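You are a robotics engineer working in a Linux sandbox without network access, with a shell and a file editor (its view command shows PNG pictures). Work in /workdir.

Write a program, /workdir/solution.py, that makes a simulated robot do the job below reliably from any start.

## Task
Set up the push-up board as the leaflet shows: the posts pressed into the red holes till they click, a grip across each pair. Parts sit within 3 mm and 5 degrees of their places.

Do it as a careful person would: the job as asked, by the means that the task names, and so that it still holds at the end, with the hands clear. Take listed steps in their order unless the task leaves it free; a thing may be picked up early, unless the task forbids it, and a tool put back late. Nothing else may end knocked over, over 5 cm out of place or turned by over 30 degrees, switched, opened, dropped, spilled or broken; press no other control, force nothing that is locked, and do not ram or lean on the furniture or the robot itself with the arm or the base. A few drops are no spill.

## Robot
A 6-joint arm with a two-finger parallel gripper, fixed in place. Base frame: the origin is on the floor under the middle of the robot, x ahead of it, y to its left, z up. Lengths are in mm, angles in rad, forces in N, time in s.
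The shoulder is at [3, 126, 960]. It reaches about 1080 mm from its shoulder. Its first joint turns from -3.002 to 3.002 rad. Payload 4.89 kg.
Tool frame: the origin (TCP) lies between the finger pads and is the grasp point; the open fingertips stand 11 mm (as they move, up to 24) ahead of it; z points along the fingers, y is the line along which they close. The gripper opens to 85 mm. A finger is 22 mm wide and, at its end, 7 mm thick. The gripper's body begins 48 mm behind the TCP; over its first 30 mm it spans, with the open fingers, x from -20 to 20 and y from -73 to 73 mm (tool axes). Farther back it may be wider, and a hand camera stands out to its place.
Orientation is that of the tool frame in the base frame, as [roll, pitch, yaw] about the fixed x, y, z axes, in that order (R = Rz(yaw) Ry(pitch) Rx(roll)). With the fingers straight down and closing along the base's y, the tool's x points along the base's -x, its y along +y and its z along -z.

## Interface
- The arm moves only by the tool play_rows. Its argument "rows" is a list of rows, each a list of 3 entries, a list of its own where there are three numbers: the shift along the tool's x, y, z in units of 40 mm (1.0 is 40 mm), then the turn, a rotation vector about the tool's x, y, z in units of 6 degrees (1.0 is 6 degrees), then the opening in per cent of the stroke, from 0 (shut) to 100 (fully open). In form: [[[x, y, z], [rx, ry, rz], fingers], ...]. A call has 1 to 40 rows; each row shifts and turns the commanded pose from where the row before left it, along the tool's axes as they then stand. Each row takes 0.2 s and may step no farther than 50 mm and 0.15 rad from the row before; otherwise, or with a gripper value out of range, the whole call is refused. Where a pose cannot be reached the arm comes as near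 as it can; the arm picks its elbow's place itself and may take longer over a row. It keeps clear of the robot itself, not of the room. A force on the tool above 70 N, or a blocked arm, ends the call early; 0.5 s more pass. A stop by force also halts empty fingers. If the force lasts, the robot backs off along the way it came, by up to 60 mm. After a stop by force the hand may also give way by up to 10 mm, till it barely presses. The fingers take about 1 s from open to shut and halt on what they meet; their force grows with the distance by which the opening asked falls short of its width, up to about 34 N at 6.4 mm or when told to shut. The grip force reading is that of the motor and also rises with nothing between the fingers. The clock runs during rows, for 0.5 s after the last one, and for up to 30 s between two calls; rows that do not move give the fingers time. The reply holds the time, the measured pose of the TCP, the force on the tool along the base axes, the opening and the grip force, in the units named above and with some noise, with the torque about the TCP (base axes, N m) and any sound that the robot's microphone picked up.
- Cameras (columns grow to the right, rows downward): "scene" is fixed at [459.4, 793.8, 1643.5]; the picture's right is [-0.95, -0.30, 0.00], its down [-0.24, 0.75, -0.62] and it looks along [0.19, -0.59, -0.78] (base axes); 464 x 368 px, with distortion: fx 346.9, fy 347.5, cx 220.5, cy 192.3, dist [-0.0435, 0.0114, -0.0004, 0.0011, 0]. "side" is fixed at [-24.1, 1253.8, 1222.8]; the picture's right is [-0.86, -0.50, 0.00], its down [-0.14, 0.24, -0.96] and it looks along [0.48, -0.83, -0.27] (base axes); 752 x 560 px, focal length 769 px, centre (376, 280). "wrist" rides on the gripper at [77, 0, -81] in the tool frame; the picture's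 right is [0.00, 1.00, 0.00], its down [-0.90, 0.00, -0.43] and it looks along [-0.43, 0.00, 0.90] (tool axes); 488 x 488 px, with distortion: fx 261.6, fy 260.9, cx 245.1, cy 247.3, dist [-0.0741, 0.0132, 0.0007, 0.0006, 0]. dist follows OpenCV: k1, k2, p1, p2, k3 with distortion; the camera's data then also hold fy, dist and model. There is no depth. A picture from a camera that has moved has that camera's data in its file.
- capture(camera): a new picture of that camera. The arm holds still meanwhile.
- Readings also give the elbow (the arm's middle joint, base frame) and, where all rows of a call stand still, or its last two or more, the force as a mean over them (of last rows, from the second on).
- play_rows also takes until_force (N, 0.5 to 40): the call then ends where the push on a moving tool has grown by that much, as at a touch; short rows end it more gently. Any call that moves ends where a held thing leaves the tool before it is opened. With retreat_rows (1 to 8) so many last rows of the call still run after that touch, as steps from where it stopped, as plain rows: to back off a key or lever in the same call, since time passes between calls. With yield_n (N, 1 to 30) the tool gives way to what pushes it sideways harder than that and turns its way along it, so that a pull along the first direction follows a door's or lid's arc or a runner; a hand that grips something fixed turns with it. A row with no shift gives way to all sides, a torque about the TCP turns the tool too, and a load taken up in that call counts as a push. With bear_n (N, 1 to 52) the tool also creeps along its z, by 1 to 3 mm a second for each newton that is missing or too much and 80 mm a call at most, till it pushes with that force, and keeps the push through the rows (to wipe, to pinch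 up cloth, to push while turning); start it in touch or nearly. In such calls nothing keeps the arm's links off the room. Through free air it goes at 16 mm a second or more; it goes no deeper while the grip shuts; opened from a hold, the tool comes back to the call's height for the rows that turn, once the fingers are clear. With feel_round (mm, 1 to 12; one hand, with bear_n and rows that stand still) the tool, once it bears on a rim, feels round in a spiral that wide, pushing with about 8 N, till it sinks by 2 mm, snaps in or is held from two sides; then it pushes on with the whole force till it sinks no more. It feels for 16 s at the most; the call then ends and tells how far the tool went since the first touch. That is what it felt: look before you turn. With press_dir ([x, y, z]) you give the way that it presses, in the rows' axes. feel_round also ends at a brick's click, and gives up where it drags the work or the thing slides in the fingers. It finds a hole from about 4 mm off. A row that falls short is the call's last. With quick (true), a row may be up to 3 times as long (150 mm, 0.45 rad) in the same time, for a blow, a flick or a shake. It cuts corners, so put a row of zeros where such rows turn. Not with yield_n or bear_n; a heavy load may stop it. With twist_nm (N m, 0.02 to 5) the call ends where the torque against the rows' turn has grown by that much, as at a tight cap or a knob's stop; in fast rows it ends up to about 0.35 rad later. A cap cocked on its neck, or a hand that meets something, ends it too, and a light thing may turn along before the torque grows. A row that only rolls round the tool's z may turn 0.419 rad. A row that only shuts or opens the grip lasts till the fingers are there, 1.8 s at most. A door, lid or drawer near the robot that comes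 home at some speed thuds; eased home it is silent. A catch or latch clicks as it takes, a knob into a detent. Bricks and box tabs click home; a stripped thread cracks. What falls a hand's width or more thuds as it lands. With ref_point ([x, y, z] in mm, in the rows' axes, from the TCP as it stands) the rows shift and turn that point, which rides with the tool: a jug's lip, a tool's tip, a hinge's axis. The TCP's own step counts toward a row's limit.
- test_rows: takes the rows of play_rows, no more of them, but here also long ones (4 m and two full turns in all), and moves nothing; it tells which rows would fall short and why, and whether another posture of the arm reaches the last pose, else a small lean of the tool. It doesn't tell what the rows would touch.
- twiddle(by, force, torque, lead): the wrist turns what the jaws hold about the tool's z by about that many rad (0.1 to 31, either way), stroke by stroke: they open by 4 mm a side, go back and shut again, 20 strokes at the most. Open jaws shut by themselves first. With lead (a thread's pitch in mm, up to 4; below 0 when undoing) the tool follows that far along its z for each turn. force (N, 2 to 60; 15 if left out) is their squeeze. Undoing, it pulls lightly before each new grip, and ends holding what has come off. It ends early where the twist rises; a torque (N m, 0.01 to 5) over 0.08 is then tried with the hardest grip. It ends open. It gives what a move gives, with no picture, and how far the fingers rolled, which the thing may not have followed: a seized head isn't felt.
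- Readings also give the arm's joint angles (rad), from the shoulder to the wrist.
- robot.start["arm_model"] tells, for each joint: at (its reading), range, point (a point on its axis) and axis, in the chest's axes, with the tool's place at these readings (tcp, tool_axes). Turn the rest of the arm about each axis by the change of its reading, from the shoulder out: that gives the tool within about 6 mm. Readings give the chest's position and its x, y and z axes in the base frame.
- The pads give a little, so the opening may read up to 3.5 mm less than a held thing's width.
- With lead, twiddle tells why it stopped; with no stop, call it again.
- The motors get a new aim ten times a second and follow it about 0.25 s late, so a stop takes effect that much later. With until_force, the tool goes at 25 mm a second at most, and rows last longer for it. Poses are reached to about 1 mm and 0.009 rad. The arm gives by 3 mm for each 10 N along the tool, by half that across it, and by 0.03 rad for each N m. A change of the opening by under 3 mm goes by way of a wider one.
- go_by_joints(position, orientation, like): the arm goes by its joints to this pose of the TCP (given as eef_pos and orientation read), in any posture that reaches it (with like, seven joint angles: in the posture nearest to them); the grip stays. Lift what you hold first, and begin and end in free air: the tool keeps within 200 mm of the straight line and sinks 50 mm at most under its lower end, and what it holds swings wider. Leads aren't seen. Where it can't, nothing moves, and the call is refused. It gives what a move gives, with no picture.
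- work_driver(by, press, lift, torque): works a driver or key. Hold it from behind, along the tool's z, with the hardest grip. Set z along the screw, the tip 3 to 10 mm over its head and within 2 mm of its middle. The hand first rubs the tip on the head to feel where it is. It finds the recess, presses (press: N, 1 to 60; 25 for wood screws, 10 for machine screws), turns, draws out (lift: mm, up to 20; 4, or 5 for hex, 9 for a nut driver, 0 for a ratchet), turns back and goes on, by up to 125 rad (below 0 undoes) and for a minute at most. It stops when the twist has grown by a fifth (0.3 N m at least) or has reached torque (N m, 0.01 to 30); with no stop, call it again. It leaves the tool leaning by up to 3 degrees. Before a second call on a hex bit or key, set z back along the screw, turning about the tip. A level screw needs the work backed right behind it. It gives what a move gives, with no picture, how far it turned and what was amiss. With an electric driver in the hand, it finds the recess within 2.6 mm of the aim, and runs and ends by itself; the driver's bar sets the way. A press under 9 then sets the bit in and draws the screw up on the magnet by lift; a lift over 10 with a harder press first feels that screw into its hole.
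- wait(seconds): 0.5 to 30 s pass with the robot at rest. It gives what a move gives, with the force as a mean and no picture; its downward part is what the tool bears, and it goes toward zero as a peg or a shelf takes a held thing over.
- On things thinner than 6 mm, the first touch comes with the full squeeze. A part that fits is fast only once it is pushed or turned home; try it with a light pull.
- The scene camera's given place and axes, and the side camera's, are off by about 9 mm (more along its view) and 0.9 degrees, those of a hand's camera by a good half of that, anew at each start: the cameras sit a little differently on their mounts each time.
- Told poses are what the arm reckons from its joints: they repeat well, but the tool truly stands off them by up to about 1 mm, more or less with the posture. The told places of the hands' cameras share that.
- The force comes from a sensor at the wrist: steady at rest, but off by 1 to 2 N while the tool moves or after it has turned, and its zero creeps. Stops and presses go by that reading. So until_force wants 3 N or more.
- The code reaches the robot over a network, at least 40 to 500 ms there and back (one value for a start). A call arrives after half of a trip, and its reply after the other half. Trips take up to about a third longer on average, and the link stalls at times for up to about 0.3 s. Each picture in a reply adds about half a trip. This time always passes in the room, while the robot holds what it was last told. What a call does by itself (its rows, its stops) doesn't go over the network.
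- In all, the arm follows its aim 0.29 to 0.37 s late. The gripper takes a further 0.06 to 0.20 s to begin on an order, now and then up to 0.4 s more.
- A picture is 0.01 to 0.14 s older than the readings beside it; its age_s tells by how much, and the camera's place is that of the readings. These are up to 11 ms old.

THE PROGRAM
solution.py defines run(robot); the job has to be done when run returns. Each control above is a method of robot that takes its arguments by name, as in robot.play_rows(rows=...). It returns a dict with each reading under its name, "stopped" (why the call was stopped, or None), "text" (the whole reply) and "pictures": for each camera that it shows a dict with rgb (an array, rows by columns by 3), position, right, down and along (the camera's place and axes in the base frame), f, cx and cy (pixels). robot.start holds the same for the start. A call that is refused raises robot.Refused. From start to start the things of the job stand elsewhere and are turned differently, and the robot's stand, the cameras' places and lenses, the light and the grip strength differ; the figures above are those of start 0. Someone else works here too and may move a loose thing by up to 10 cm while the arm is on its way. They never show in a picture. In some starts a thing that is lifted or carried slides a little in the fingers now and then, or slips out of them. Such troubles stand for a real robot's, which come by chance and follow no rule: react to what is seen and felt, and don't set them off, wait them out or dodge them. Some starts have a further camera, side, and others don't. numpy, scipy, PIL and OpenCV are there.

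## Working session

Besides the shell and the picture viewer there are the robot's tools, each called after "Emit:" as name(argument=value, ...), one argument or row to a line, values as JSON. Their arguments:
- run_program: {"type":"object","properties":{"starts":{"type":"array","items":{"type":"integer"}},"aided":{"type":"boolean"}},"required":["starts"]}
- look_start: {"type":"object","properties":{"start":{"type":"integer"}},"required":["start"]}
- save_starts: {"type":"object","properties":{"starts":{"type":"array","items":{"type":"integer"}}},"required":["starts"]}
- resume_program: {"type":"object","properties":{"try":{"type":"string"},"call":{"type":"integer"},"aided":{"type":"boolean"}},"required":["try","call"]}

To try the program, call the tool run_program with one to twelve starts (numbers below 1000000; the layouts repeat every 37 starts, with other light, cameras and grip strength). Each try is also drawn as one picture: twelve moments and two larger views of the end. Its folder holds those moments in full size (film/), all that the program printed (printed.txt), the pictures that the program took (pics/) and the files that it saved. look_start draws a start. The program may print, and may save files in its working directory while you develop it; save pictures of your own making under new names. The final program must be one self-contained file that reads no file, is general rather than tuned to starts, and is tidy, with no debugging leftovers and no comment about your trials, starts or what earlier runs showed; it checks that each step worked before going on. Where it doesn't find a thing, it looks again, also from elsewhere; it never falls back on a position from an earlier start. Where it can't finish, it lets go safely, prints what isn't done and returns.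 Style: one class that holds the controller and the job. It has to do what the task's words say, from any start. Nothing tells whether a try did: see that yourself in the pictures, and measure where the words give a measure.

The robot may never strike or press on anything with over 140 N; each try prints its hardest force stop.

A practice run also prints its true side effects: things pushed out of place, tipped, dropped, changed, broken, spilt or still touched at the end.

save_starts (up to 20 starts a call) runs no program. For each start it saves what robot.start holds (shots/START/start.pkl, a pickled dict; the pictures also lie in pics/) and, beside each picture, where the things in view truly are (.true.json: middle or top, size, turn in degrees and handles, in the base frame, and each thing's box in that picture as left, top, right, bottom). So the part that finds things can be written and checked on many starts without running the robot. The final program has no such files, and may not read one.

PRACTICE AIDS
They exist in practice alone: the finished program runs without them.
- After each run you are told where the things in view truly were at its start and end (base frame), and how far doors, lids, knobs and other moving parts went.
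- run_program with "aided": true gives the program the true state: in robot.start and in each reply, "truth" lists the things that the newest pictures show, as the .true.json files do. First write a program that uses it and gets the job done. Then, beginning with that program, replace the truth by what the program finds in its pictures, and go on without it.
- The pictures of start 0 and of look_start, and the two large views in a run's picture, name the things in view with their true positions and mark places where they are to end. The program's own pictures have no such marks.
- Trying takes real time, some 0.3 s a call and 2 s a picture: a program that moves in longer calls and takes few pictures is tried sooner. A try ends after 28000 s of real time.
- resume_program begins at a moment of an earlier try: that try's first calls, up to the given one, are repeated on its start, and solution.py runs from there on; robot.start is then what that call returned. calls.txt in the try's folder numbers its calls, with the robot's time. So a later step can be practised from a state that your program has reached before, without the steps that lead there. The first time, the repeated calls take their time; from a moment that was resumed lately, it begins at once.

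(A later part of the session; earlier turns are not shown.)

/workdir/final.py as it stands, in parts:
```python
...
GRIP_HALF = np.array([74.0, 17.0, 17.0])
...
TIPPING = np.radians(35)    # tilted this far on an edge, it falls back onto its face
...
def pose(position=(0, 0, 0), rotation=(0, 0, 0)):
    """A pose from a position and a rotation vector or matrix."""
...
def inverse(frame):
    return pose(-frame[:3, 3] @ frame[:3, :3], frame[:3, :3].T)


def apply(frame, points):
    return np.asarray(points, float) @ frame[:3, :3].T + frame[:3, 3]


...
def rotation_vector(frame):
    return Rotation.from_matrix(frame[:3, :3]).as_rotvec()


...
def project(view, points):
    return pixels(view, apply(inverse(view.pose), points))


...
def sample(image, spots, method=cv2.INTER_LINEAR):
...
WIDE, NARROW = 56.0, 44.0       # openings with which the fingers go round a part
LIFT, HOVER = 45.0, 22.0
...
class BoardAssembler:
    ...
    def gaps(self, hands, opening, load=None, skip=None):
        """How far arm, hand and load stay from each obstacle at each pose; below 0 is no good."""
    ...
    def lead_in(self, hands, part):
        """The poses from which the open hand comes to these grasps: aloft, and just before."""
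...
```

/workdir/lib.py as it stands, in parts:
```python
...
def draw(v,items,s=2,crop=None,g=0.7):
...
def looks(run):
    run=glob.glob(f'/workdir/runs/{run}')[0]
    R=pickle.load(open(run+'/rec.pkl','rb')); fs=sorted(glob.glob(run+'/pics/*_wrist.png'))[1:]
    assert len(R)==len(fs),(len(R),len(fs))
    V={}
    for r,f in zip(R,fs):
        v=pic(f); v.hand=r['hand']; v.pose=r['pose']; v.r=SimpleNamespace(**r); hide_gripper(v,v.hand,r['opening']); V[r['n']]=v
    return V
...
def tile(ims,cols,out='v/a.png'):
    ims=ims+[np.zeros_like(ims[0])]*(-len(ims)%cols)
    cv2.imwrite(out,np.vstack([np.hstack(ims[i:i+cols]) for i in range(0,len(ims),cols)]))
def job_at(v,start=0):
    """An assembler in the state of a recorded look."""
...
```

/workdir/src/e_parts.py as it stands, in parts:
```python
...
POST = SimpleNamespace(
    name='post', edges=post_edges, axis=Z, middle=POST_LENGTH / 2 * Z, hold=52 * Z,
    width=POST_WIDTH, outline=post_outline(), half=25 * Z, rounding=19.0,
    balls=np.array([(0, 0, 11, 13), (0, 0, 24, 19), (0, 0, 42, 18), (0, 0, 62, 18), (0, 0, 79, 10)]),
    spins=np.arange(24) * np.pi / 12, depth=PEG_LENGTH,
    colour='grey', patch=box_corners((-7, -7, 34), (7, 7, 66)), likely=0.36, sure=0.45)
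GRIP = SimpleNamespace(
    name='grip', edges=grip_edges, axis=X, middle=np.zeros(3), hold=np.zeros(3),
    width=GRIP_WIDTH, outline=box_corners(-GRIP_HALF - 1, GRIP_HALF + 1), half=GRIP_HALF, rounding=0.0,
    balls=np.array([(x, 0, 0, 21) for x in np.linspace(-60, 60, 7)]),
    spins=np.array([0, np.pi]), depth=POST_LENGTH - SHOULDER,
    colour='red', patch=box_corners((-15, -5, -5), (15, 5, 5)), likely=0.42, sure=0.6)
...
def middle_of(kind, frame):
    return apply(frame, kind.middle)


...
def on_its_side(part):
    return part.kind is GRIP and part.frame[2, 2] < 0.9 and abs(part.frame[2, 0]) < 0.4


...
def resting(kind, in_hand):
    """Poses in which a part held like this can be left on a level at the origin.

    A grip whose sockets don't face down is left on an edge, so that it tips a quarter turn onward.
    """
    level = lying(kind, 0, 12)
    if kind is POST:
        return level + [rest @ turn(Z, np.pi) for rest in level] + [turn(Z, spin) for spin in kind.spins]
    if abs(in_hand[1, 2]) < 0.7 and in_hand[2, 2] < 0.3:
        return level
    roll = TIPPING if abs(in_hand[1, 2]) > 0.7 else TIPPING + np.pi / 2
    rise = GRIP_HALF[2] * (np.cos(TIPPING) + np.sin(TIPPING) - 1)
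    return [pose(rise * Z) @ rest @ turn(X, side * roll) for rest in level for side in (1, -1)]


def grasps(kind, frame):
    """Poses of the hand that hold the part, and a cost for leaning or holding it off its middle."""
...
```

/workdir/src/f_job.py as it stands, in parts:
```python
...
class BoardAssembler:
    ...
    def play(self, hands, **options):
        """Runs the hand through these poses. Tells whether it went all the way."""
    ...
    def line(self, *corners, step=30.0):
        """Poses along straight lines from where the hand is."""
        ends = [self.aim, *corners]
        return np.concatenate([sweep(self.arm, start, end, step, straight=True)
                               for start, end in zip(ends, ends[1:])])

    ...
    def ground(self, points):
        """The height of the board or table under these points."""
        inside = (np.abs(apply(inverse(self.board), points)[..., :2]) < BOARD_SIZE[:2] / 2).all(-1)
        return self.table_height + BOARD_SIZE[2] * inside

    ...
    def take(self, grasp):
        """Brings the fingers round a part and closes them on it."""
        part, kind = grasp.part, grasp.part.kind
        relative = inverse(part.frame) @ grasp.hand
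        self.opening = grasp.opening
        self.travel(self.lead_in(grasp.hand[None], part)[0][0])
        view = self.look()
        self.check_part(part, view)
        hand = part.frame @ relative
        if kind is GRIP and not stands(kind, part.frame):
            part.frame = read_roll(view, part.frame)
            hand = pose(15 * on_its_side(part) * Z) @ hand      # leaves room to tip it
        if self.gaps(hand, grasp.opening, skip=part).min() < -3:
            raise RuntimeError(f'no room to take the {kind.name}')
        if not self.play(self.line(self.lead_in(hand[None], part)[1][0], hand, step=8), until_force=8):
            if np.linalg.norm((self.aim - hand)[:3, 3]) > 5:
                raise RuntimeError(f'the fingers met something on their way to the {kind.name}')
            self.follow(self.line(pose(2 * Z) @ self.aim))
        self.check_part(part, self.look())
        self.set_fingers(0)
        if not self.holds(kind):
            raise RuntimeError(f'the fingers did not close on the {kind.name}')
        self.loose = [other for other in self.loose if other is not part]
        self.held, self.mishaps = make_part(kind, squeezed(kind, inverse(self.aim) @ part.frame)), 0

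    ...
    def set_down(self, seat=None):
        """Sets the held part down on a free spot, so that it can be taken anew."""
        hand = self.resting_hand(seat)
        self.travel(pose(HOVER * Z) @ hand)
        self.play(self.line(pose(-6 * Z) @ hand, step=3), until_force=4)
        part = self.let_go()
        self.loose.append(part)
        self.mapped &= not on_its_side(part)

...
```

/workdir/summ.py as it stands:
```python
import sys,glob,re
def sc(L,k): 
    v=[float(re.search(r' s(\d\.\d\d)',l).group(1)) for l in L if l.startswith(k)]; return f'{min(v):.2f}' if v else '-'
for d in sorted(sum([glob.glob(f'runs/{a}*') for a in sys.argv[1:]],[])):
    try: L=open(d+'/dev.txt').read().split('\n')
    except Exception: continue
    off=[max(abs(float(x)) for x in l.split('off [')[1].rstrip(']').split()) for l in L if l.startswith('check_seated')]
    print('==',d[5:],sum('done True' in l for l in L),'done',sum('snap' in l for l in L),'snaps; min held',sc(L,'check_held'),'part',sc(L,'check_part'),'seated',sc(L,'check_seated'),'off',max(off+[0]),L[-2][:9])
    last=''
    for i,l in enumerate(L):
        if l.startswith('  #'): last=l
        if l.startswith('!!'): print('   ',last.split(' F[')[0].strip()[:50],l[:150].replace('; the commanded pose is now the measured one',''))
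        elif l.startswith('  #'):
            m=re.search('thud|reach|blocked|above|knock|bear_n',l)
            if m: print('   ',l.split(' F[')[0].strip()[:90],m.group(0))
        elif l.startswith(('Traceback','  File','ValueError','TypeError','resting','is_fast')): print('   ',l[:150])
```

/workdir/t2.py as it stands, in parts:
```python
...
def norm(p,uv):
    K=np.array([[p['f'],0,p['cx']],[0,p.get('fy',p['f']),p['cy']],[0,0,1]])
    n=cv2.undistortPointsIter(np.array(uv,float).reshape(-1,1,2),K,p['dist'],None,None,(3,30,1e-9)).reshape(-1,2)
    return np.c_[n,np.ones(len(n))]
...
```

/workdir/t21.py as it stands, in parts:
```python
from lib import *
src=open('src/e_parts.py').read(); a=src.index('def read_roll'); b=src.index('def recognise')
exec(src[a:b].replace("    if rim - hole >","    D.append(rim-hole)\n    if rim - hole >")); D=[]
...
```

```bash
cd /workdir && python3 summ.py 014; grep -n "until_force': 6" runs/014_start5/dev.txt | head -12 | cut -c1-120; grep -B14 -A2 "^!!" runs/014_start5/dev.txt | cut -c1-170
```

```text
== 014_start5 6 done 4 snaps; min held 0.44 part 0.55 seated 0.52 off 3.9 cpu 388.3
    #64 t503.1 n5  [531.9, 182.2, 854.7] !! left grip: the grip slipped out of the fingers 
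    resting_hand [0.0s] [539.6 220.2 802.8] rv[  -0.3 -159.3   82.9]
    resting_hand [0.0s] [540.3 219.7 802.4] rv[ -0.3 159.4 -83. ]
58:  #35 t437.3 n5 {'until_force': 6} [734.0, 553.6, 843.1] F[0.5, 0.0, 0.0] w35.9 g43.1
59:  #36 t442.9 n5 {'until_force': 6} [662.3, 481.8, 845.0] F[-0.3, 0.7, -0.5] w35.9 g43.8
60:  #37 t445.7 n2 {'until_force': 6} [636.5, 442.0, 846.2] F[0.2, 0.6, -0.3] w35.9 g43.2
85:  #50 t472.2 n5 {'until_force': 6} [662.9, 379.2, 843.1] F[0.3, 0.4, -0.4] w35.6 g44.1
86:  #51 t477.7 n5 {'until_force': 6} [592.6, 357.9, 843.7] F[-0.4, -0.8, -0.5] w35.6 g44.0
87:  #52 t482.9 n5 {'until_force': 6} [525.3, 442.3, 846.7] F[0.2, 0.0, -0.8] w35.1 g44.0
174:  #102 t628.6 n5 {'until_force': 6} [534.1, 200.6, 837.2] F[-1.5, -0.9, 0.0] w34.0 g44.0
175:  #103 t630.5 n4 {'until_force': 6} [539.7, 219.8, 824.9] F[-1.0, -0.2, -0.2] w34.0 g43.6
237:  #140 t755.1 n5 {'until_force': 6} [540.7, 219.6, 834.7] F[-1.8, 0.2, -0.1] w32.1 g43.6
238:  #141 t756.6 n3 {'until_force': 6} [541.2, 220.1, 824.9] F[-0.6, -0.1, -0.8] w32.1 g44.0
279:  #166 t822.0 n5 {'until_force': 6} [560.1, 326.9, 835.6] F[0.2, -0.5, -0.9] w34.0 g43.5
280:  #167 t827.5 n5 {'until_force': 6} [572.3, 395.0, 882.3] F[0.1, 0.0, -0.9] w34.0 g44.3
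check_seated [0.1s] post [525.4 441.9 789.8] ax[-0.01 -0.    1.  ] s0.54 off [-0.6 -0.  -0.3]
work_on [1.2s] === near left post done True
choose_grasp [0.2s] grip [530.5 183.2 782.5] ax[ 0.87 -0.48  0.  ] s0.57 cost 3 open 56.0 pointing [ 0. -0. -1.]
route [0.2s] 3
  #59 t495.2 n11  [530.9, 183.1, 861.4] F[0.0, 0.6, 0.0] w55.6 g0.0
  #60 capture 
check_part [0.1s] grip [532.3 181.9 784.3] ax[ 0.87 -0.49  0.01] s0.58
roll [ 0.01 -0.01 -1.  ]
  #61 t498.7 n7 {'until_force': 8} [531.7, 182.5, 810.1] F[-0.2, 0.3, 0.0] w55.6 g0.1
  #62 capture 
check_part [0.1s] grip [532.2 181.3 783.2] ax[ 0.87 -0.49  0.01] s0.60
  #63 t501.2 n2  [531.8, 182.5, 810.4] F[0.1, 0.3, -0.1] w34.0 g43.8
take [0.5s] held grip [-0.6  0.  27.2] ax[-1.  0.  0.] s1.00
  #64 t503.1 n5  [531.9, 182.2, 854.7] F[0.0, -0.1, -0.4] w4.1 g0.9
!! left grip: the grip slipped out of the fingers 
  #65 t504.1 n1  [532.0, 182.2, 854.7] F[0.0, -0.4, -0.4] w0.0 g33.0 stopped in row 1: the held thing left the tool; the commanded pose is now the measured one
  #66 t506.2 n2  [532.0, 182.2, 854.7] F[-0.2, -0.1, -0.4] w44.3 g0.0
```

```bash
cd /workdir && python3 - <<'EOF'
def sub(f,a,b,n=1):
    s=open(f).read(); assert s.count(a)==n,(f,a,s.count(a)); open(f,'w').write(s.replace(a,b))
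V,A,P,J='src/c_vision.py','src/d_arm.py','src/e_parts.py','src/f_job.py'
sub(J,"""            hand = pose(15 * on_its_side(part) * Z) @ hand      # leaves room to tip it
""","""        if on_its_side(part):       # a hold on its upper half leaves room to tip it
            hand[2, 3] += self.ground(part.frame[:3, 3]) + GRIP_HALF[2] + 14 - part.frame[2, 3]
""")
sub(P,"rise = GRIP_HALF[2] * (np.cos(TIPPING) + np.sin(TIPPING) - 1)","rise = GRIP_HALF[2] * (np.cos(TIPPING) + np.sin(TIPPING) - 1) + 4")
sub(J,"self.play(self.line(pose(-6 * Z) @ hand, step=3), until_force=4)","self.play(self.line(pose(-12 * Z) @ hand, step=3), until_force=4)")
EOF
./build.sh
```

```text
1559 solution.py
```

Emit:
run_program(
  starts=[9,0,1,6,11,26,15,17,18,20,21,23],
  aided=true,
)

```text
start 9: the program ran to its end; ended at 387 s after 176 calls; force stops 0; side effects: none; picture: runs/015_start9/film.png
truly, at the start (base frame, mm): handle grip middle [615.0, -204.0, 757.0], turned 72.0 degrees; handle grip middle [825.0, -111.0, 757.0], turned -170.0 degrees; handle post middle [466.0, 541.0, 784.0], turned -127.0 degrees; handle post middle [478.0, 451.0, 784.0], turned 101.0 degrees; handle post middle [791.0, 477.0, 784.0], turned -23.0 degrees; handle post middle [654.0, 581.0, 784.0], turned 147.0 degrees
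truly, at the end (base frame, mm): handle grip middle [628.0, 442.0, 836.0], turned 180.0 degrees; handle grip middle [630.0, -43.0, 836.0], turned 180.0 degrees; handle post middle [574.0, 443.0, 790.0], turned -142.0 degrees; handle post middle [574.0, -43.0, 790.0], turned 62.0 degrees; handle post middle [684.0, -43.0, 790.0], turned -94.0 degrees; handle post middle [684.0, 443.0, 790.0], turned 147.0 degrees; push-up board middle [629.0, 200.0, 752.0], turned -90.0 degrees; leaflet middle [895.0, 151.0, 873.0], turned -88.0 degrees
truly, parts that move: light switch rocker turns from -7 (shut) to 7 (open) degrees: 7 at the start, 7 to 7 on the way, 7 at the end
far right post: the post slipped out of the fingers
far right post: the post slipped out of the fingers
near right post: the post has slid in the fingers
the board is set up

start 0: the program ran to its end; ended at 318 s after 118 calls; force stops 0; side effects: none; picture: runs/015_start0/film.png
truly, at the start (base frame, mm): handle grip middle [620.0, -316.0, 757.0], turned -89.0 degrees; handle grip middle [881.0, -284.0, 757.0], turned 135.0 degrees; handle post middle [568.0, 554.0, 784.0], turned -153.0 degrees; handle post middle [685.0, 538.0, 789.0], turned -90.0 degrees; handle post middle [587.0, 330.0, 784.0], turned -13.0 degrees; handle post middle [593.0, 475.0, 784.0], turned -76.0 degrees; push-up board middle [730.0, 200.0, 752.0], turned -90.0 degrees
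truly, at the end (base frame, mm): handle grip middle [729.0, 443.0, 836.0], turned 0.0 degrees; handle grip middle [730.0, -43.0, 836.0], turned -180.0 degrees; handle post middle [785.0, 443.0, 790.0], turned 162.0 degrees; handle post middle [675.0, 443.0, 790.0], turned -90.0 degrees; handle post middle [674.0, -43.0, 790.0], turned -43.0 degrees; handle post middle [784.0, -43.0, 790.0], turned -118.0 degrees; push-up board middle [730.0, 200.0, 752.0], turned -90.0 degrees; leaflet middle [993.0, 221.0, 873.0], turned -94.0 degrees
truly, parts that move: light switch rocker turns from -7 (shut) to 7 (open) degrees: 7 at the start, 7 to 7 on the way, 7 at the end
the board is set up

start 1: the program ran to its end; ended at 655 s after 300 calls; force stops 0; side effects: none; picture: runs/015_start1/film.png
truly, at the start (base frame, mm): handle grip middle [611.0, -130.0, 757.0], turned 24.0 degrees; handle grip middle [781.0, -83.0, 757.0], turned -2.0 degrees; handle post middle [490.0, 507.0, 784.0], turned -80.0 degrees; handle post middle [585.0, 588.0, 789.0], turned -90.0 degrees; handle post middle [920.0, 556.0, 784.0], turned 152.0 degrees; handle post middle [814.0, 456.0, 784.0], turned 51.0 degrees; push-up board middle [630.0, 250.0, 752.0], turned -90.0 degrees; leaflet middle [895.0, 192.0, 873.0], turned -95.0 degrees; light switch rocker middle [650.0, -386.0, 1143.0], turned to 7.0 degrees (shut -7.0, open 7.0)
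truly, at the end (base frame, mm): handle grip middle [630.0, 493.0, 836.0], turned 0.0 degrees; handle grip middle [831.0, -50.0, 757.0], turned -11.0 degrees; handle post middle [575.0, 493.0, 790.0], turned -95.0 degrees; handle post middle [685.0, 493.0, 790.0], turned -105.0 degrees; handle post middle [575.0, 7.0, 790.0], turned 108.0 degrees; handle post middle [685.0, 7.0, 790.0], turned -39.0 degrees; push-up board middle [630.0, 250.0, 752.0], turned -90.0 degrees
truly, parts that move: light switch rocker turns from -7 (shut) to 7 (open) degrees: 7 at the start, 7 to 7 on the way, 7 at the end
left grip: the fingers met something on their way to the grip
near right post: the post has slid in the fingers
right grip: there is no room to take a grip
right grip: there is no room to take a grip
right grip: there is no room to take a grip
right grip: there is no room to take a grip
right grip: there is no room to take a grip
right grip: there is no room to take a grip
right grip: there is no room to take a grip
right grip: there is no room to take a grip
right grip: there is no room to take a grip
right grip: there is no room to take a grip
right grip: there is no room to take a grip
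right grip: there is no room to take a grip
not done: right grip

start 6: the program ran to its end; ended at 1500 s after 461 calls; force stops 0; side effects: push post on the floor; picture: runs/015_start6/film.png
truly, at the start (base frame, mm): handle grip middle [481.0, -183.0, 757.0], turned 139.0 degrees; handle grip middle [737.0, -194.0, 757.0], turned -78.0 degrees; handle post middle [442.0, 208.0, 784.0], turned 52.0 degrees; handle post middle [418.0, 524.0, 784.0], turned -102.0 degrees; handle post middle [432.0, 431.0, 784.0], turned -61.0 degrees; handle post middle [730.0, 449.0, 784.0], turned -141.0 degrees; push-up board middle [580.0, 200.0, 752.0], turned -90.0 degrees
truly, at the end (base frame, mm): handle grip middle [578.0, 442.0, 836.0], turned -180.0 degrees; handle grip middle [737.0, -194.0, 757.0], turned -78.0 degrees; handle post middle [634.0, -43.0, 790.0], turned 22.0 degrees; handle post middle [634.0, 443.0, 790.0], turned -116.0 degrees; handle post middle [405.0, 394.0, 18.0], turned 83.0 degrees; handle post middle [524.0, 443.0, 790.0], turned -139.0 degrees; push-up board middle [579.0, 200.0, 752.0], turned -90.0 degrees
truly, parts that move: light switch rocker turns from -7 (shut) to 7 (open) degrees: 7 at the start, 7 to 7 on the way, 7 at the end
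far left post: stopped in row 5: the force on the tool changed by as much as was asked; the commanded pose now lies on the row's line, as far along as the tool got
left grip: the fingers met something on their way to the grip
far right post: stopped in row 4: the held thing left the tool; the commanded pose is now the measured one
near right post: no loose post is to be seen
near right post: no loose post is to be seen
near right post: no loose post is to be seen
near right post: no loose post is to be seen
near right post: no loose post is to be seen
near right post: no loose post is to be seen
near right post: no loose post is to be seen
near right post: no loose post is to be seen
near right post: no loose post is to be seen
near right post: no loose post is to be seen
near right post: no loose post is to be seen
near right post: no loose post is to be seen
not done: near right post, right grip

start 11: the program ran to its end; ended at 391 s after 140 calls; force stops 0; side effects: none; picture: runs/015_start11/film.png
truly, at the start (base frame, mm): handle grip middle [437.0, -275.0, 757.0], turned 78.0 degrees; handle grip middle [746.0, -267.0, 757.0], turned 102.0 degrees; handle post middle [362.0, 430.0, 784.0], turned -115.0 degrees; handle post middle [392.0, 220.0, 784.0], turned 174.0 degrees; handle post middle [797.0, 369.0, 757.0], turned 66.0 degrees; handle post middle [712.0, 431.0, 757.0], turned 88.0 degrees; push-up board middle [530.0, 100.0, 752.0], turned -90.0 degrees
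truly, at the end (base frame, mm): handle grip middle [529.0, -143.0, 836.0], turned -180.0 degrees; handle grip middle [529.0, 343.0, 836.0], turned 180.0 degrees; handle post middle [585.0, 343.0, 790.0], turned -145.0 degrees; handle post middle [475.0, 343.0, 790.0], turned -171.0 degrees; handle post middle [474.0, -143.0, 790.0], turned 62.0 degrees; handle post middle [584.0, -143.0, 790.0], turned 139.0 degrees; push-up board middle [530.0, 100.0, 752.0], turned -90.0 degrees; leaflet middle [789.0, 76.0, 873.0], turned -96.0 degrees
truly, parts that move: light switch rocker turns from -7 (shut) to 7 (open) degrees: 7 at the start, 7 to 7 on the way, 7 at the end
the board is set up

start 26: the program ran to its end; ended at 327 s after 127 calls; force stops 0; side effects: none; picture: runs/015_start26/film.png
truly, at the start (base frame, mm): handle grip middle [489.0, -340.0, 757.0], turned 142.0 degrees; handle grip middle [679.0, -236.0, 757.0], turned -106.0 degrees; handle post middle [363.0, 536.0, 784.0], turned -64.0 degrees; handle post middle [728.0, 536.0, 757.0], turned 118.0 degrees; handle post middle [377.0, 187.0, 784.0], turned -65.0 degrees; handle post middle [754.0, 361.0, 784.0], turned 102.0 degrees; push-up board middle [530.0, 150.0, 752.0], turned -90.0 degrees; leaflet middle [772.0, 84.0, 873.0], turned -97.0 degrees
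truly, at the end (base frame, mm): handle grip middle [530.0, 393.0, 836.0], turned 180.0 degrees; handle grip middle [529.0, -93.0, 836.0], turned 180.0 degrees; handle post middle [584.0, 393.0, 790.0], turned -79.0 degrees; handle post middle [474.0, -93.0, 790.0], turned -12.0 degrees; handle post middle [584.0, -93.0, 790.0], turned -110.0 degrees; handle post middle [474.0, 393.0, 790.0], turned 72.0 degrees; push-up board middle [529.0, 150.0, 752.0], turned -90.0 degrees; leaflet middle [772.0, 84.0, 873.0], turned -97.0 degrees
truly, parts that move: light switch rocker turns from -7 (shut) to 7 (open) degrees: 7 at the start, 7 to 7 on the way, 7 at the end
the board is set up

start 15: the program ran to its end; ended at 403 s after 158 calls; force stops 0; side effects: none; picture: runs/015_start15/film.png
truly, at the start (base frame, mm): handle grip middle [747.0, -224.0, 757.0], turned 152.0 degrees; handle grip middle [465.0, -221.0, 757.0], turned 71.0 degrees; handle post middle [426.0, 410.0, 784.0], turned 83.0 degrees; handle post middle [424.0, 333.0, 784.0], turned -23.0 degrees; handle post middle [729.0, 415.0, 784.0], turned -8.0 degrees; handle post middle [629.0, 535.0, 784.0], turned 114.0 degrees; push-up board middle [580.0, 150.0, 752.0], turned -90.0 degrees; leaflet middle [818.0, 129.0, 873.0], turned -92.0 degrees
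truly, at the end (base frame, mm): handle grip middle [580.0, 393.0, 836.0], turned -180.0 degrees; handle grip middle [579.0, -93.0, 836.0], turned 0.0 degrees; handle post middle [634.0, -93.0, 790.0], turned 22.0 degrees; handle post middle [524.0, -93.0, 790.0], turned -83.0 degrees; handle post middle [525.0, 393.0, 790.0], turned 6.0 degrees; handle post middle [635.0, 393.0, 790.0], turned 114.0 degrees; push-up board middle [579.0, 150.0, 752.0], turned -90.0 degrees; leaflet middle [818.0, 129.0, 873.0], turned -92.0 degrees
truly, parts that move: light switch rocker turns from -7 (shut) to 7 (open) degrees: 7 at the start, 7 to 7 on the way, 7 at the end
right grip: the grip has slid in the fingers
the board is set up

start 17: the program ran to its end; ended at 384 s after 169 calls; force stops 0; side effects: none; picture: runs/015_start17/film.png
truly, at the start (base frame, mm): handle grip middle [682.0, -119.0, 757.0], turned 26.0 degrees; handle grip middle [761.0, -242.0, 757.0], turned -153.0 degrees; handle post middle [559.0, 615.0, 784.0], turned -66.0 degrees; handle post middle [967.0, 443.0, 784.0], turned 72.0 degrees; handle post middle [563.0, 350.0, 784.0], turned -51.0 degrees; handle post middle [873.0, 599.0, 784.0], turned -54.0 degrees; light switch rocker middle [750.0, -386.0, 1143.0], turned to 7.0 degrees (shut -7.0, open 7.0)
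truly, at the end (base frame, mm): handle grip middle [730.0, 7.0, 836.0], turned 0.0 degrees; handle grip middle [729.0, 493.0, 836.0], turned 180.0 degrees; handle post middle [784.0, 493.0, 790.0], turned -81.0 degrees; handle post middle [674.0, 7.0, 790.0], turned 57.0 degrees; handle post middle [784.0, 7.0, 790.0], turned -81.0 degrees; handle post middle [674.0, 493.0, 790.0], turned -39.0 degrees; push-up board middle [729.0, 250.0, 752.0], turned -90.0 degrees
truly, parts that move: light switch rocker turns from -7 (shut) to 7 (open) degrees: 7 at the start, 7 to 7 on the way, 7 at the end
near right post: there is no room to take a post
near right post: there is no room to take a post
right grip: the grip is not where it was seen
the board is set up

start 18: the program ran to its end; ended at 492 s after 213 calls; force stops 0; side effects: none; picture: runs/015_start18/film.png
truly, at the start (base frame, mm): handle grip middle [667.0, -206.0, 757.0], turned 14.0 degrees; handle grip middle [727.0, -306.0, 757.0], turned -164.0 degrees; handle post middle [575.0, 483.0, 784.0], turned -141.0 degrees; handle post middle [586.0, 347.0, 784.0], turned 45.0 degrees; handle post middle [749.0, 524.0, 784.0], turned -14.0 degrees; handle post middle [864.0, 493.0, 784.0], turned -103.0 degrees; light switch rocker middle [750.0, -486.0, 1143.0], turned to 7.0 degrees (shut -7.0, open 7.0)
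truly, at the end (base frame, mm): handle grip middle [729.0, -90.0, 836.0], turned 0.0 degrees; handle grip middle [729.0, 396.0, 836.0], turned -180.0 degrees; handle post middle [674.0, 396.0, 790.0], turned -156.0 degrees; handle post middle [674.0, -90.0, 790.0], turned 19.0 degrees; handle post middle [784.0, 396.0, 790.0], turned -29.0 degrees; handle post middle [784.0, -90.0, 790.0], turned -136.0 degrees; push-up board middle [729.0, 153.0, 752.0], turned -90.0 degrees; leaflet middle [998.0, 118.0, 873.0], turned -92.0 degrees
truly, parts that move: light switch rocker turns from -7 (shut) to 7 (open) degrees: 7 at the start, 7 to 7 on the way, 7 at the end
left grip: the grip slipped out of the fingers
left grip: the fingers met something on their way to the grip
left grip: stopped in row 5: the held thing left the tool; the commanded pose is now the measured one
left grip: stopped in row 4: the force on the tool changed by as much as was asked; the commanded pose now lies on the row's line, as far along as the tool got
near right post: the post stopped 15 mm short of its seat
near right post: the post stopped 15 mm short of its seat
the board is set up

start 20: the program ran to its end; ended at 339 s after 148 calls; force stops 0; side effects: none; picture: runs/015_start20/film.png
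truly, at the start (base frame, mm): handle grip middle [885.0, -190.0, 757.0], turned -45.0 degrees; handle grip middle [617.0, -174.0, 757.0], turned 96.0 degrees; handle post middle [522.0, 574.0, 784.0], turned -80.0 degrees; handle post middle [535.0, 212.0, 784.0], turned 146.0 degrees; handle post middle [525.0, 419.0, 784.0], turned -165.0 degrees; handle post middle [848.0, 466.0, 784.0], turned 49.0 degrees
truly, at the end (base frame, mm): handle grip middle [680.0, 443.0, 836.0], turned 180.0 degrees; handle grip middle [678.0, -43.0, 836.0], turned 179.0 degrees; handle post middle [735.0, 443.0, 790.0], turned -95.0 degrees; handle post middle [623.0, -43.0, 790.0], turned 115.0 degrees; handle post middle [625.0, 443.0, 790.0], turned -165.0 degrees; handle post middle [733.0, -43.0, 790.0], turned -26.0 degrees; push-up board middle [679.0, 200.0, 752.0], turned -90.0 degrees; leaflet middle [920.0, 153.0, 873.0], turned -81.0 degrees
truly, parts that move: light switch rocker turns from -7 (shut) to 7 (open) degrees: 7 at the start, 7 to 7 on the way, 7 at the end
left grip: the grip is not where it was seen
right grip: the grip stopped 11 mm short of its seat
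the board is set up

start 21: the program ran to its end; ended at 321 s after 116 calls; force stops 0; side effects: none; picture: runs/015_start21/film.png
truly, at the start (base frame, mm): handle grip middle [657.0, -133.0, 757.0], turned 62.0 degrees; handle grip middle [555.0, -156.0, 757.0], turned -101.0 degrees; handle post middle [376.0, 492.0, 784.0], turned 109.0 degrees; handle post middle [728.0, 529.0, 784.0], turned 25.0 degrees; handle post middle [390.0, 339.0, 784.0], turned -86.0 degrees; handle post middle [635.0, 632.0, 784.0], turned -166.0 degrees; light switch rocker middle [550.0, -386.0, 1143.0], turned to 7.0 degrees (shut -7.0, open 7.0); push-up board middle [530.0, 250.0, 752.0], turned -90.0 degrees
truly, at the end (base frame, mm): handle grip middle [530.0, 493.0, 836.0], turned 0.0 degrees; handle grip middle [530.0, 7.0, 836.0], turned 0.0 degrees; handle post middle [584.0, 7.0, 790.0], turned 49.0 degrees; handle post middle [475.0, 493.0, 790.0], turned 24.0 degrees; handle post middle [474.0, 7.0, 790.0], turned -131.0 degrees; handle post middle [585.0, 493.0, 790.0], turned 179.0 degrees; push-up board middle [530.0, 250.0, 752.0], turned -90.0 degrees; leaflet middle [780.0, 244.0, 873.0], turned -96.0 degrees
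truly, parts that move: light switch rocker turns from -7 (shut) to 7 (open) degrees: 7 at the start, 7 to 7 on the way, 7 at the end
the board is set up

start 23: the program ran to its end; ended at 285 s after 119 calls; force stops 0; side effects: none; picture: runs/015_start23/film.png
truly, at the start (base frame, mm): handle grip middle [520.0, -167.0, 757.0], turned -126.0 degrees; handle grip middle [786.0, -104.0, 757.0], turned -73.0 degrees; handle post middle [481.0, 539.0, 784.0], turned 54.0 degrees; handle post middle [475.0, 637.0, 784.0], turned -88.0 degrees; handle post middle [479.0, 444.0, 784.0], turned -20.0 degrees; handle post middle [883.0, 615.0, 784.0], turned 63.0 degrees
truly, at the end (base frame, mm): handle grip middle [629.0, 543.0, 836.0], turned -180.0 degrees; handle grip middle [628.0, 58.0, 836.0], turned 0.0 degrees; handle post middle [574.0, 543.0, 790.0], turned 39.0 degrees; handle post middle [684.0, 543.0, 790.0], turned -103.0 degrees; handle post middle [574.0, 57.0, 790.0], turned -65.0 degrees; handle post middle [684.0, 57.0, 790.0], turned 18.0 degrees; push-up board middle [629.0, 300.0, 752.0], turned -90.0 degrees; leaflet middle [878.0, 246.0, 873.0], turned -89.0 degrees
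truly, parts that move: light switch rocker turns from -7 (shut) to 7 (open) degrees: 7 at the start, 7 to 7 on the way, 7 at the end
the board is set up
```

```bash
cd /workdir && python3 summ.py 015 | cut -c1-190 | awk '!seen[substr($0,index($0,"!!"))]++ || !/no room|no loose/'
```

```text
== 015_start0 6 done 4 snaps; min held 0.45 part 0.60 seated 0.61 off 1.4 cpu 18.17
== 015_start1 5 done 4 snaps; min held 0.45 part 0.62 seated 0.65 off 1.2 cpu 177.9
    #44 t99.2 n13 {'until_force': 8} [780.5, -82.4, 79 !! left grip: the fingers met something on their way to the grip 
    #105 t261.8 n5 {'until_force': 6} [716.1, 285.1, 8 !! near right post: the post has slid in the fingers 
    #117 capture [('post', 575, 7, 790, 0)] !! right grip: there is no room to take a grip 
== 015_start11 6 done 4 snaps; min held 0.45 part 0.51 seated 0.55 off 2.9 cpu 43.16
    resting_hand [5.0s] [495.9 100.3 791.3] rv[  0.  175.6   0. ]
    resting_hand [6.9s] [494.8 100.3 792.1] rv[  0.  168.2   0. ]
== 015_start15 6 done 4 snaps; min held 0.46 part 0.59 seated 0.57 off 1.4 cpu 80.55
    #119 t324.4 n5 {'until_force': 6} [546.0, -222.7,  !! right grip: the grip has slid in the fingers 
== 015_start17 6 done 4 snaps; min held 0.48 part 0.55 seated 0.57 off 1.9 cpu 66.92
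    #78 capture [('grip', 729, 493, 836, 0), ('post',  !! near right post: there is no room to take a post 
    #133 capture [('grip', 773, -93, 757, 0)] !! right grip: the grip is not where it was seen grip [ 687.6 -117.8  757.2] ax[0.9  0.44 0.  ] s0.11
== 015_start18 6 done 4 snaps; min held 0.32 part 0.53 seated 0.56 off 3.8 cpu 72.22
    #48 t103.6 n5  [729.0, -303.6, 810.8] !! left grip: the grip slipped out of the fingers 
    #70 t151.3 n13 {'until_force': 8} [728.2, -303.1,  !! left grip: the fingers met something on their way to the grip 
    #94 t200.6 n5  [668.3, -300.4, 811.9] !! left grip: stopped in row 5: the held thing left the tool 
    #126 t293.1 n4 {'until_force': 6} [734.9, 369.7, 8 !! left grip: stopped in row 4: the force on the tool changed by as much as was asked; the commanded pose now lies on the row's line, a
    #172 t402.4 n2  [654.3, -83.6, 861.1] !! near right post: the post stopped 15 mm short of its seat 
    #180 t427.5 n3 {'bear_n': 10, 'feel_round': 4, 'press_dir': [0.706825181105366, 0.02234455 bear_n
    #182 t430.2 n2  [653.6, -83.2, 859.9] !! near right post: the post stopped 15 mm short of its seat 
    #190 t448.5 n3 {'bear_n': 10, 'feel_round': 4, 'press_dir': [0.7707388788989692, 0.0143937 bear_n
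== 015_start20 6 done 4 snaps; min held 0.48 part 0.52 seated 0.60 off 1.9 cpu 42.88
    #46 capture [('grip', 956, -136, 757, 0)] !! left grip: the grip is not where it was seen grip [ 881.8 -184.7  756.5] ax[ 0.71 -0.71 -0.  ] s0.08
    #132 t316.3 n2  [675.0, -41.7, 875.6] !! right grip: the grip stopped 11 mm short of its seat 
    #140 t327.9 n3 {'bear_n': 10, 'feel_round': 4, 'press_dir': [-0.034992854604336196, -0.000 bear_n
== 015_start21 6 done 4 snaps; min held 0.44 part 0.54 seated 0.59 off 1.3 cpu 25.49
== 015_start23 6 done 4 snaps; min held 0.44 part 0.50 seated 0.54 off 2.6 cpu 26.42
== 015_start26 6 done 4 snaps; min held 0.52 part 0.49 seated 0.62 off 2.0 cpu 38.77
    resting_hand [5.7s] [496.  149.9 792.7] rv[  0.  175.5   0. ]
== 015_start6 4 done 3 snaps; min held 0.47 part 0.50 seated 0.57 off 3.0 cpu 1187.
    #21 t56.8 n5 {'until_force': 6} [524.8, 485.5, 844 !! far left post: stopped in row 5: the force on the tool changed by as much as was asked; the commanded pose now lies on the row's lin
    #54 t120.0 n13 {'until_force': 8} [482.0, -183.1,  !! left grip: the fingers met something on their way to the grip 
    #100 t232.4 n5 {'until_force': 6} [479.4, 380.6, 8 !! far right post: stopped in row 4: the held thing left the tool 
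    #101 t233.4 n1  [479.5, 380.9, 844.6] thud
    #146 capture [('grip', 578, 442, 836, 0), ('post', !! near right post: no loose post is to be seen post [634.7 -42.3 789.6] ax[-0.02  0.    1.  ] s0.60
    #176 capture !! near right post: no loose post is to be seen post [644.   43.6 770.7] ax[-0.17 -0.89 -0.42] s0.25
    #204 capture !! near right post: no loose post is to be seen post [575.9 467.8 767.6] ax[-0.89 -0.03 -0.46] s0.26
    #232 capture !! near right post: no loose post is to be seen post [581.  468.2 766.4] ax[-0.94 -0.11 -0.33] s0.27
    #260 capture !! near right post: no loose post is to be seen post [644.5  44.1 769. ] ax[-0.21 -0.92 -0.32] s0.26
    #288 capture !! near right post: no loose post is to be seen post [575.2 -65.7 769.3] ax[ 0.93 -0.03 -0.36] s0.24
    #316 capture !! near right post: no loose post is to be seen post [500.3 309.9 765.3] ax[0.06 0.96 0.28] s0.21
    #344 capture !! near right post: no loose post is to be seen post [637.  385.3 763.5] ax[ 0.25 -0.88 -0.39] s0.26
    #372 capture !! near right post: no loose post is to be seen post [578.7 -65.7 768.5] ax[ 0.93 -0.04 -0.36] s0.25
    #400 capture !! near right post: no loose post is to be seen post [644.   44.  770.5] ax[-0.19 -0.9  -0.39] s0.26
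    #428 capture !! near right post: no loose post is to be seen post [574.4 -65.7 769.7] ax[ 0.93 -0.04 -0.36] s0.25
    #456 capture !! near right post: no loose post is to be seen post [500.7 317.6 766.1] ax[0.07 0.94 0.34] s0.19
== 015_start9 6 done 4 snaps; min held 0.31 part 0.51 seated 0.56 off 2.9 cpu 51.45
    #68 t156.9 n5  [791.5, 477.9, 842.9] !! far right post: the post slipped out of the fingers 
    #93 t204.8 n5  [791.1, 477.5, 843.1] !! far right post: the post slipped out of the fingers 
    #140 t319.9 n5 {'until_force': 6} [593.8, 121.4, 8 !! near right post: the post has slid in the fingers 
    #153 t344.4 n3 {'bear_n': 10, 'feel_round': 4, 'press_dir': [0.02599707076567654, 0.041566 bear_n
```

```bash
cd /workdir && grep -B16 -A6 "^!! far right post: stopped" runs/015_start6/dev.txt | sed 's/; the commanded pose.*//' | cut -c1-190; echo ......; grep -B6 -A8 "^!! far left post: stopped" runs/015_start6/dev.txt | sed 's/; the commanded pose.*//' | cut -c1-190
```

```text
check_board [0.0s] d[0.9 0.  0.1] [  0.91 116.  ]
check_seated [0.1s] grip [578.8 442.8 836. ] ax[1. 0. 0.] s0.80 off [ 1.  -0.1 -1.8]
work_on [19.1s] === left grip done True
choose_grasp [0.2s] post [431.1 431.8 783. ] ax[ 0.   -0.01  1.  ] s0.57 cost 0 open 56.0 pointing [-0.    0.01 -1.  ]
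route [0.0s] 3
  #94 t221.3 n9  [431.4, 430.5, 861.8] F[-0.2, 0.1, 0.1] w56.1 g0.1
  #95 capture 
check_part [0.0s] post [431.9 432.  783.3] ax[ 0.01 -0.01  1.  ] s0.56
  #96 t224.8 n9 {'until_force': 8} [432.2, 432.0, 799.8] F[-0.1, 0.0, -0.3] w56.1 g0.1
  #97 capture 
check_part [0.0s] post [432.1 432.4 783. ] ax[ 0. -0.  1.] s0.60
  #98 t226.8 n2  [431.4, 432.7, 799.7] F[-0.3, 0.1, -0.2] w36.0 g30.2
take [0.1s] held post [-0.5  0.  16.7] ax[ 0.  0. -1.] s1.00
  #99 t228.6 n5  [431.5, 432.7, 845.2] F[-0.1, 0.1, -1.1] w36.0 g30.8
route [0.0s] [603. 247. 845.] [634. -42. 847.]
  #100 t232.4 n5 {'until_force': 6} [479.4, 380.6, 844.7] F[0.0, -0.1, -0.1] w0.0 g25.0 stopped in row 4: the held thing left the tool
!! far right post: stopped in row 4: the held thing left the tool
  #101 t233.4 n1  [479.5, 380.9, 844.6] F[-0.7, 0.1, -0.3] w0.0 g25.4 heard: thud
  #102 t235.3 n2  [479.5, 380.9, 844.6] F[-0.8, 0.0, 0.2] w43.5 g0.0
  #103 t236.5 n2  [479.2, 380.9, 874.3] F[0.0, -0.1, -0.2] w43.5 g0.0
  #104 t238.0 n4  [479.6, 381.0, 924.7] F[-0.5, 0.2, 0.0] w43.5 g0.0
  #105 capture [('post', 405, 394, 18, 93)]
route [0.0s] 1
......
check_part [0.0s] post [417.6 525.4 783.3] ax[ 0.01 -0.    1.  ] s0.51
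  #19 t49.2 n2  [418.5, 524.6, 798.7] F[0.5, 0.3, 1.1] w35.7 g30.7
take [0.3s] held post [ 0.   0.  15.4] ax[-0.  0. -1.] s1.00
  #20 t50.9 n5  [418.2, 524.4, 844.4] F[0.1, -0.4, -0.4] w32.3 g30.8
route [0.0s] [634. 443. 846.]
  #21 t56.8 n5 {'until_force': 6} [524.8, 485.5, 844.6] F[-0.2, 1.5, 1.0] w32.3 g31.1 stopped in row 5: the force on the tool changed by as much as was asked
!! far left post: stopped in row 5: the force on the tool changed by as much as was asked
  #22 t57.7 n1  [524.4, 484.7, 845.0] F[0.3, 3.2, 0.1] w32.3 g30.4
  #23 t59.1 n3  [524.3, 484.4, 859.1] F[0.2, 0.3, -0.3] w32.3 g30.8
  #24 capture [('post', 527, 486, 819, 9)]
check_held [0.8s] post [-2.7  0.7 40.1] ax[ 0.16 -0.02 -0.99] s0.53
route [0.0s] [605. 456. 859.] [637. 445. 871.]
  #25 t65.0 n5 {'until_force': 6} [620.9, 450.6, 865.3] F[-0.1, -0.2, -0.1] w32.3 g31.0
  #26 t66.5 n1 {'until_force': 6} [637.1, 444.6, 871.1] F[0.0, 0.1, -0.5] w32.3 g31.0
  #27 capture [('post', 634, 442, 831, 0)]
```

```bash
cd /workdir && cat > t22.py <<'EOF'
from lib import *
ims=[]
for run,k in (('015_start1',117),('015_start17',78)):
    V=looks(run); v=V[k]; J=job_at(v,int(run.split('start')[1]))
    print(run,'leaflet',J.leaflet[:3,3].round(),np.degrees(rotation_vector(J.leaflet)).round(1))
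    for p in J.loose:
        print(p.kind.name,middle_of(p.kind,p.frame).round(),'in leaflet',apply(inverse(J.leaflet),middle_of(p.kind,p.frame)).round())
        hands,_=grasps(p.kind,p.frame)
        for op in (WIDE,NARROW):
            aloft,before=J.lead_in(hands,p)
            st=[hands,before,aloft,pose(LIFT*Z)@hands]
            g=np.array([J.gaps(h,op,skip=p) for h in st]); i=g.min((0,2)).argmax()
            print('  ',op,hands[i][:3,2].round(2),g[:,i].min(1).round(1),g[:,i].argmin(1))
    P=[p for p in J.loose if p.kind is (GRIP if k==117 else POST)][0]
    c=min((u for u in V.values() if sample(u.free,project(u,P.frame[None,:3,3]),cv2.INTER_NEAREST)[0] and u.r.n>k and u.r.n<k+30),key=lambda u:np.linalg.norm(u.pose[:3,3]-P.frame[:3,3]))
    ims.append(draw(c,[(leaflet_edges,J.leaflet)]+[(p.kind.edges,p.frame) for p in J.loose],1.5))
tile(ims,2)
EOF
python3 t22.py; grep -n "choose_grasp\|find_parts\|^map_room" runs/015_start17/dev.txt | cut -c1-200 | sed -n 1,20p
```

```text
015_start1 leaflet [798. 202. 741.] [ 0.   0.  -4.8]
grip [831. -50. 759.] in leaflet [  54. -248.   17.]
   56.0 [ 0.38 -0.07 -0.92] [-17.3  -3.7  23.4  -3.7] [3 3 3 3]
   44.0 [ 0.26 -0.05 -0.96] [-14.8   1.9  17.9  -2.2] [3 3 3 3]
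015_start17 leaflet [881. 160. 740.] [0.  0.  6.3]
grip [ 682. -121.  757.] in leaflet [-228. -257.   17.]
   56.0 [-0.11 -0.06 -0.99] [33.9 83.9 99.9 90.2] [ 0 10 10 10]
   44.0 [-0.23 -0.11 -0.97] [25.6 73.3 97.9 84.5] [ 0 10 10 10]
post [967. 441. 784.] in leaflet [116. 270.  43.]
   56.0 [ 0.7  -0.01 -0.71] [-3.1  2.6  7.6 -0.5] [3 9 9 3]
   44.0 [ 0.7  -0.01 -0.71] [-0.4  2.6  7.6  5.3] [3 9 9 3]
13:map_room [2.0s] board [730.6 250.5 766.9] rv[ 0.  0. -0.] leaflet [980. 171. 743.] lim [ 531. -401.  653.] corr [ 1.7 -1.7 -2.1]
23:map_room [3.4s] board [730.3 248.3 764.2] rv[ 0.  0. -0.] leaflet [977. 170. 740.] lim [ 530. -404.  650.] corr [-0.1 -2.9  0.5]
24:find_parts [9.9s] grip [ 761.2 -243.8  756.7] ax[0.89 0.45 0.  ] s0.86 | grip [ 682.5 -120.7  757.2] ax[0.9  0.44 0.  ] s0.85 | post [967.1 441.2 783.7] ax[-0.01  0.01  1.  ] s0.70 | post [873.3 59
25:choose_grasp [0.9s] post [559.4 613.3 784.6] ax[ 0.01 -0.    1.  ] s0.51 cost 0 open 56.0 pointing [-0.01  0.   -1.  ]
52:choose_grasp [0.5s] post [873.3 597.3 783.3] ax[-0.01 -0.    1.  ] s0.67 cost 40 open 56.0 pointing [ 0.59  0.16 -0.79]
78:choose_grasp [0.2s] grip [ 761.2 -243.8  756.7] ax[0.89 0.45 0.  ] s0.86 cost 23 open 56.0 pointing [-0.11 -0.06 -0.99]
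109:choose_grasp [0.3s] post [563.3 348.1 783.1] ax[0.   0.01 1.  ] s0.62 cost 1 open 56.0 pointing [-0.   -0.01 -1.  ]
163:map_room [3.1s] board [729.9 248.  764.2] rv[0.  0.  0.1] leaflet [977. 170. 740.] lim [ 530. -404.  650.] corr [-0.1 -2.9  0.5]
164:find_parts [11.5s] grip [ 682.6 -120.7  756.7] ax[0.9  0.44 0.01] s0.84 | post [967.  441.4 784.1] ax[-0.01  0.    1.  ] s0.67
189:map_room [3.0s] board [729.8 248.1 764.2] rv[0. 0. 0.] leaflet [979. 169. 740.] lim [ 530. -402.  650.] corr [-0.1 -2.9  0.5]
190:find_parts [8.5s] grip [ 682.5 -120.5  757. ] ax[0.9  0.44 0.  ] s0.84 | post [966.6 441.7 784.4] ax[-0.01  0.    1.  ] s0.65
191:choose_grasp [0.2s] post [966.6 441.7 784.4] ax[-0.01  0.    1.  ] s0.65 cost 93 open 44.0 pointing [ 0.7  -0.   -0.71]
222:choose_grasp [0.1s] grip [ 682.5 -120.5  757. ] ax[0.9  0.44 0.  ] s0.84 cost 5 open 56.0 pointing [ 0.  0. -1.]
255:map_room [3.3s] board [729.5 248.  764.2] rv[0. 0. 0.] leaflet [978. 168. 740.] lim [ 531. -404.  650.] corr [-0.1 -2.9  0.5]
256:find_parts [10.0s] grip [772.8 -94.9 757.1] ax[0.89 0.45 0.  ] s0.74
257:choose_grasp [0.1s] grip [772.8 -94.9 757.1] ax[0.89 0.45 0.  ] s0.74 cost 4 open 56.0 pointing [ 0.  0. -1.]
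```

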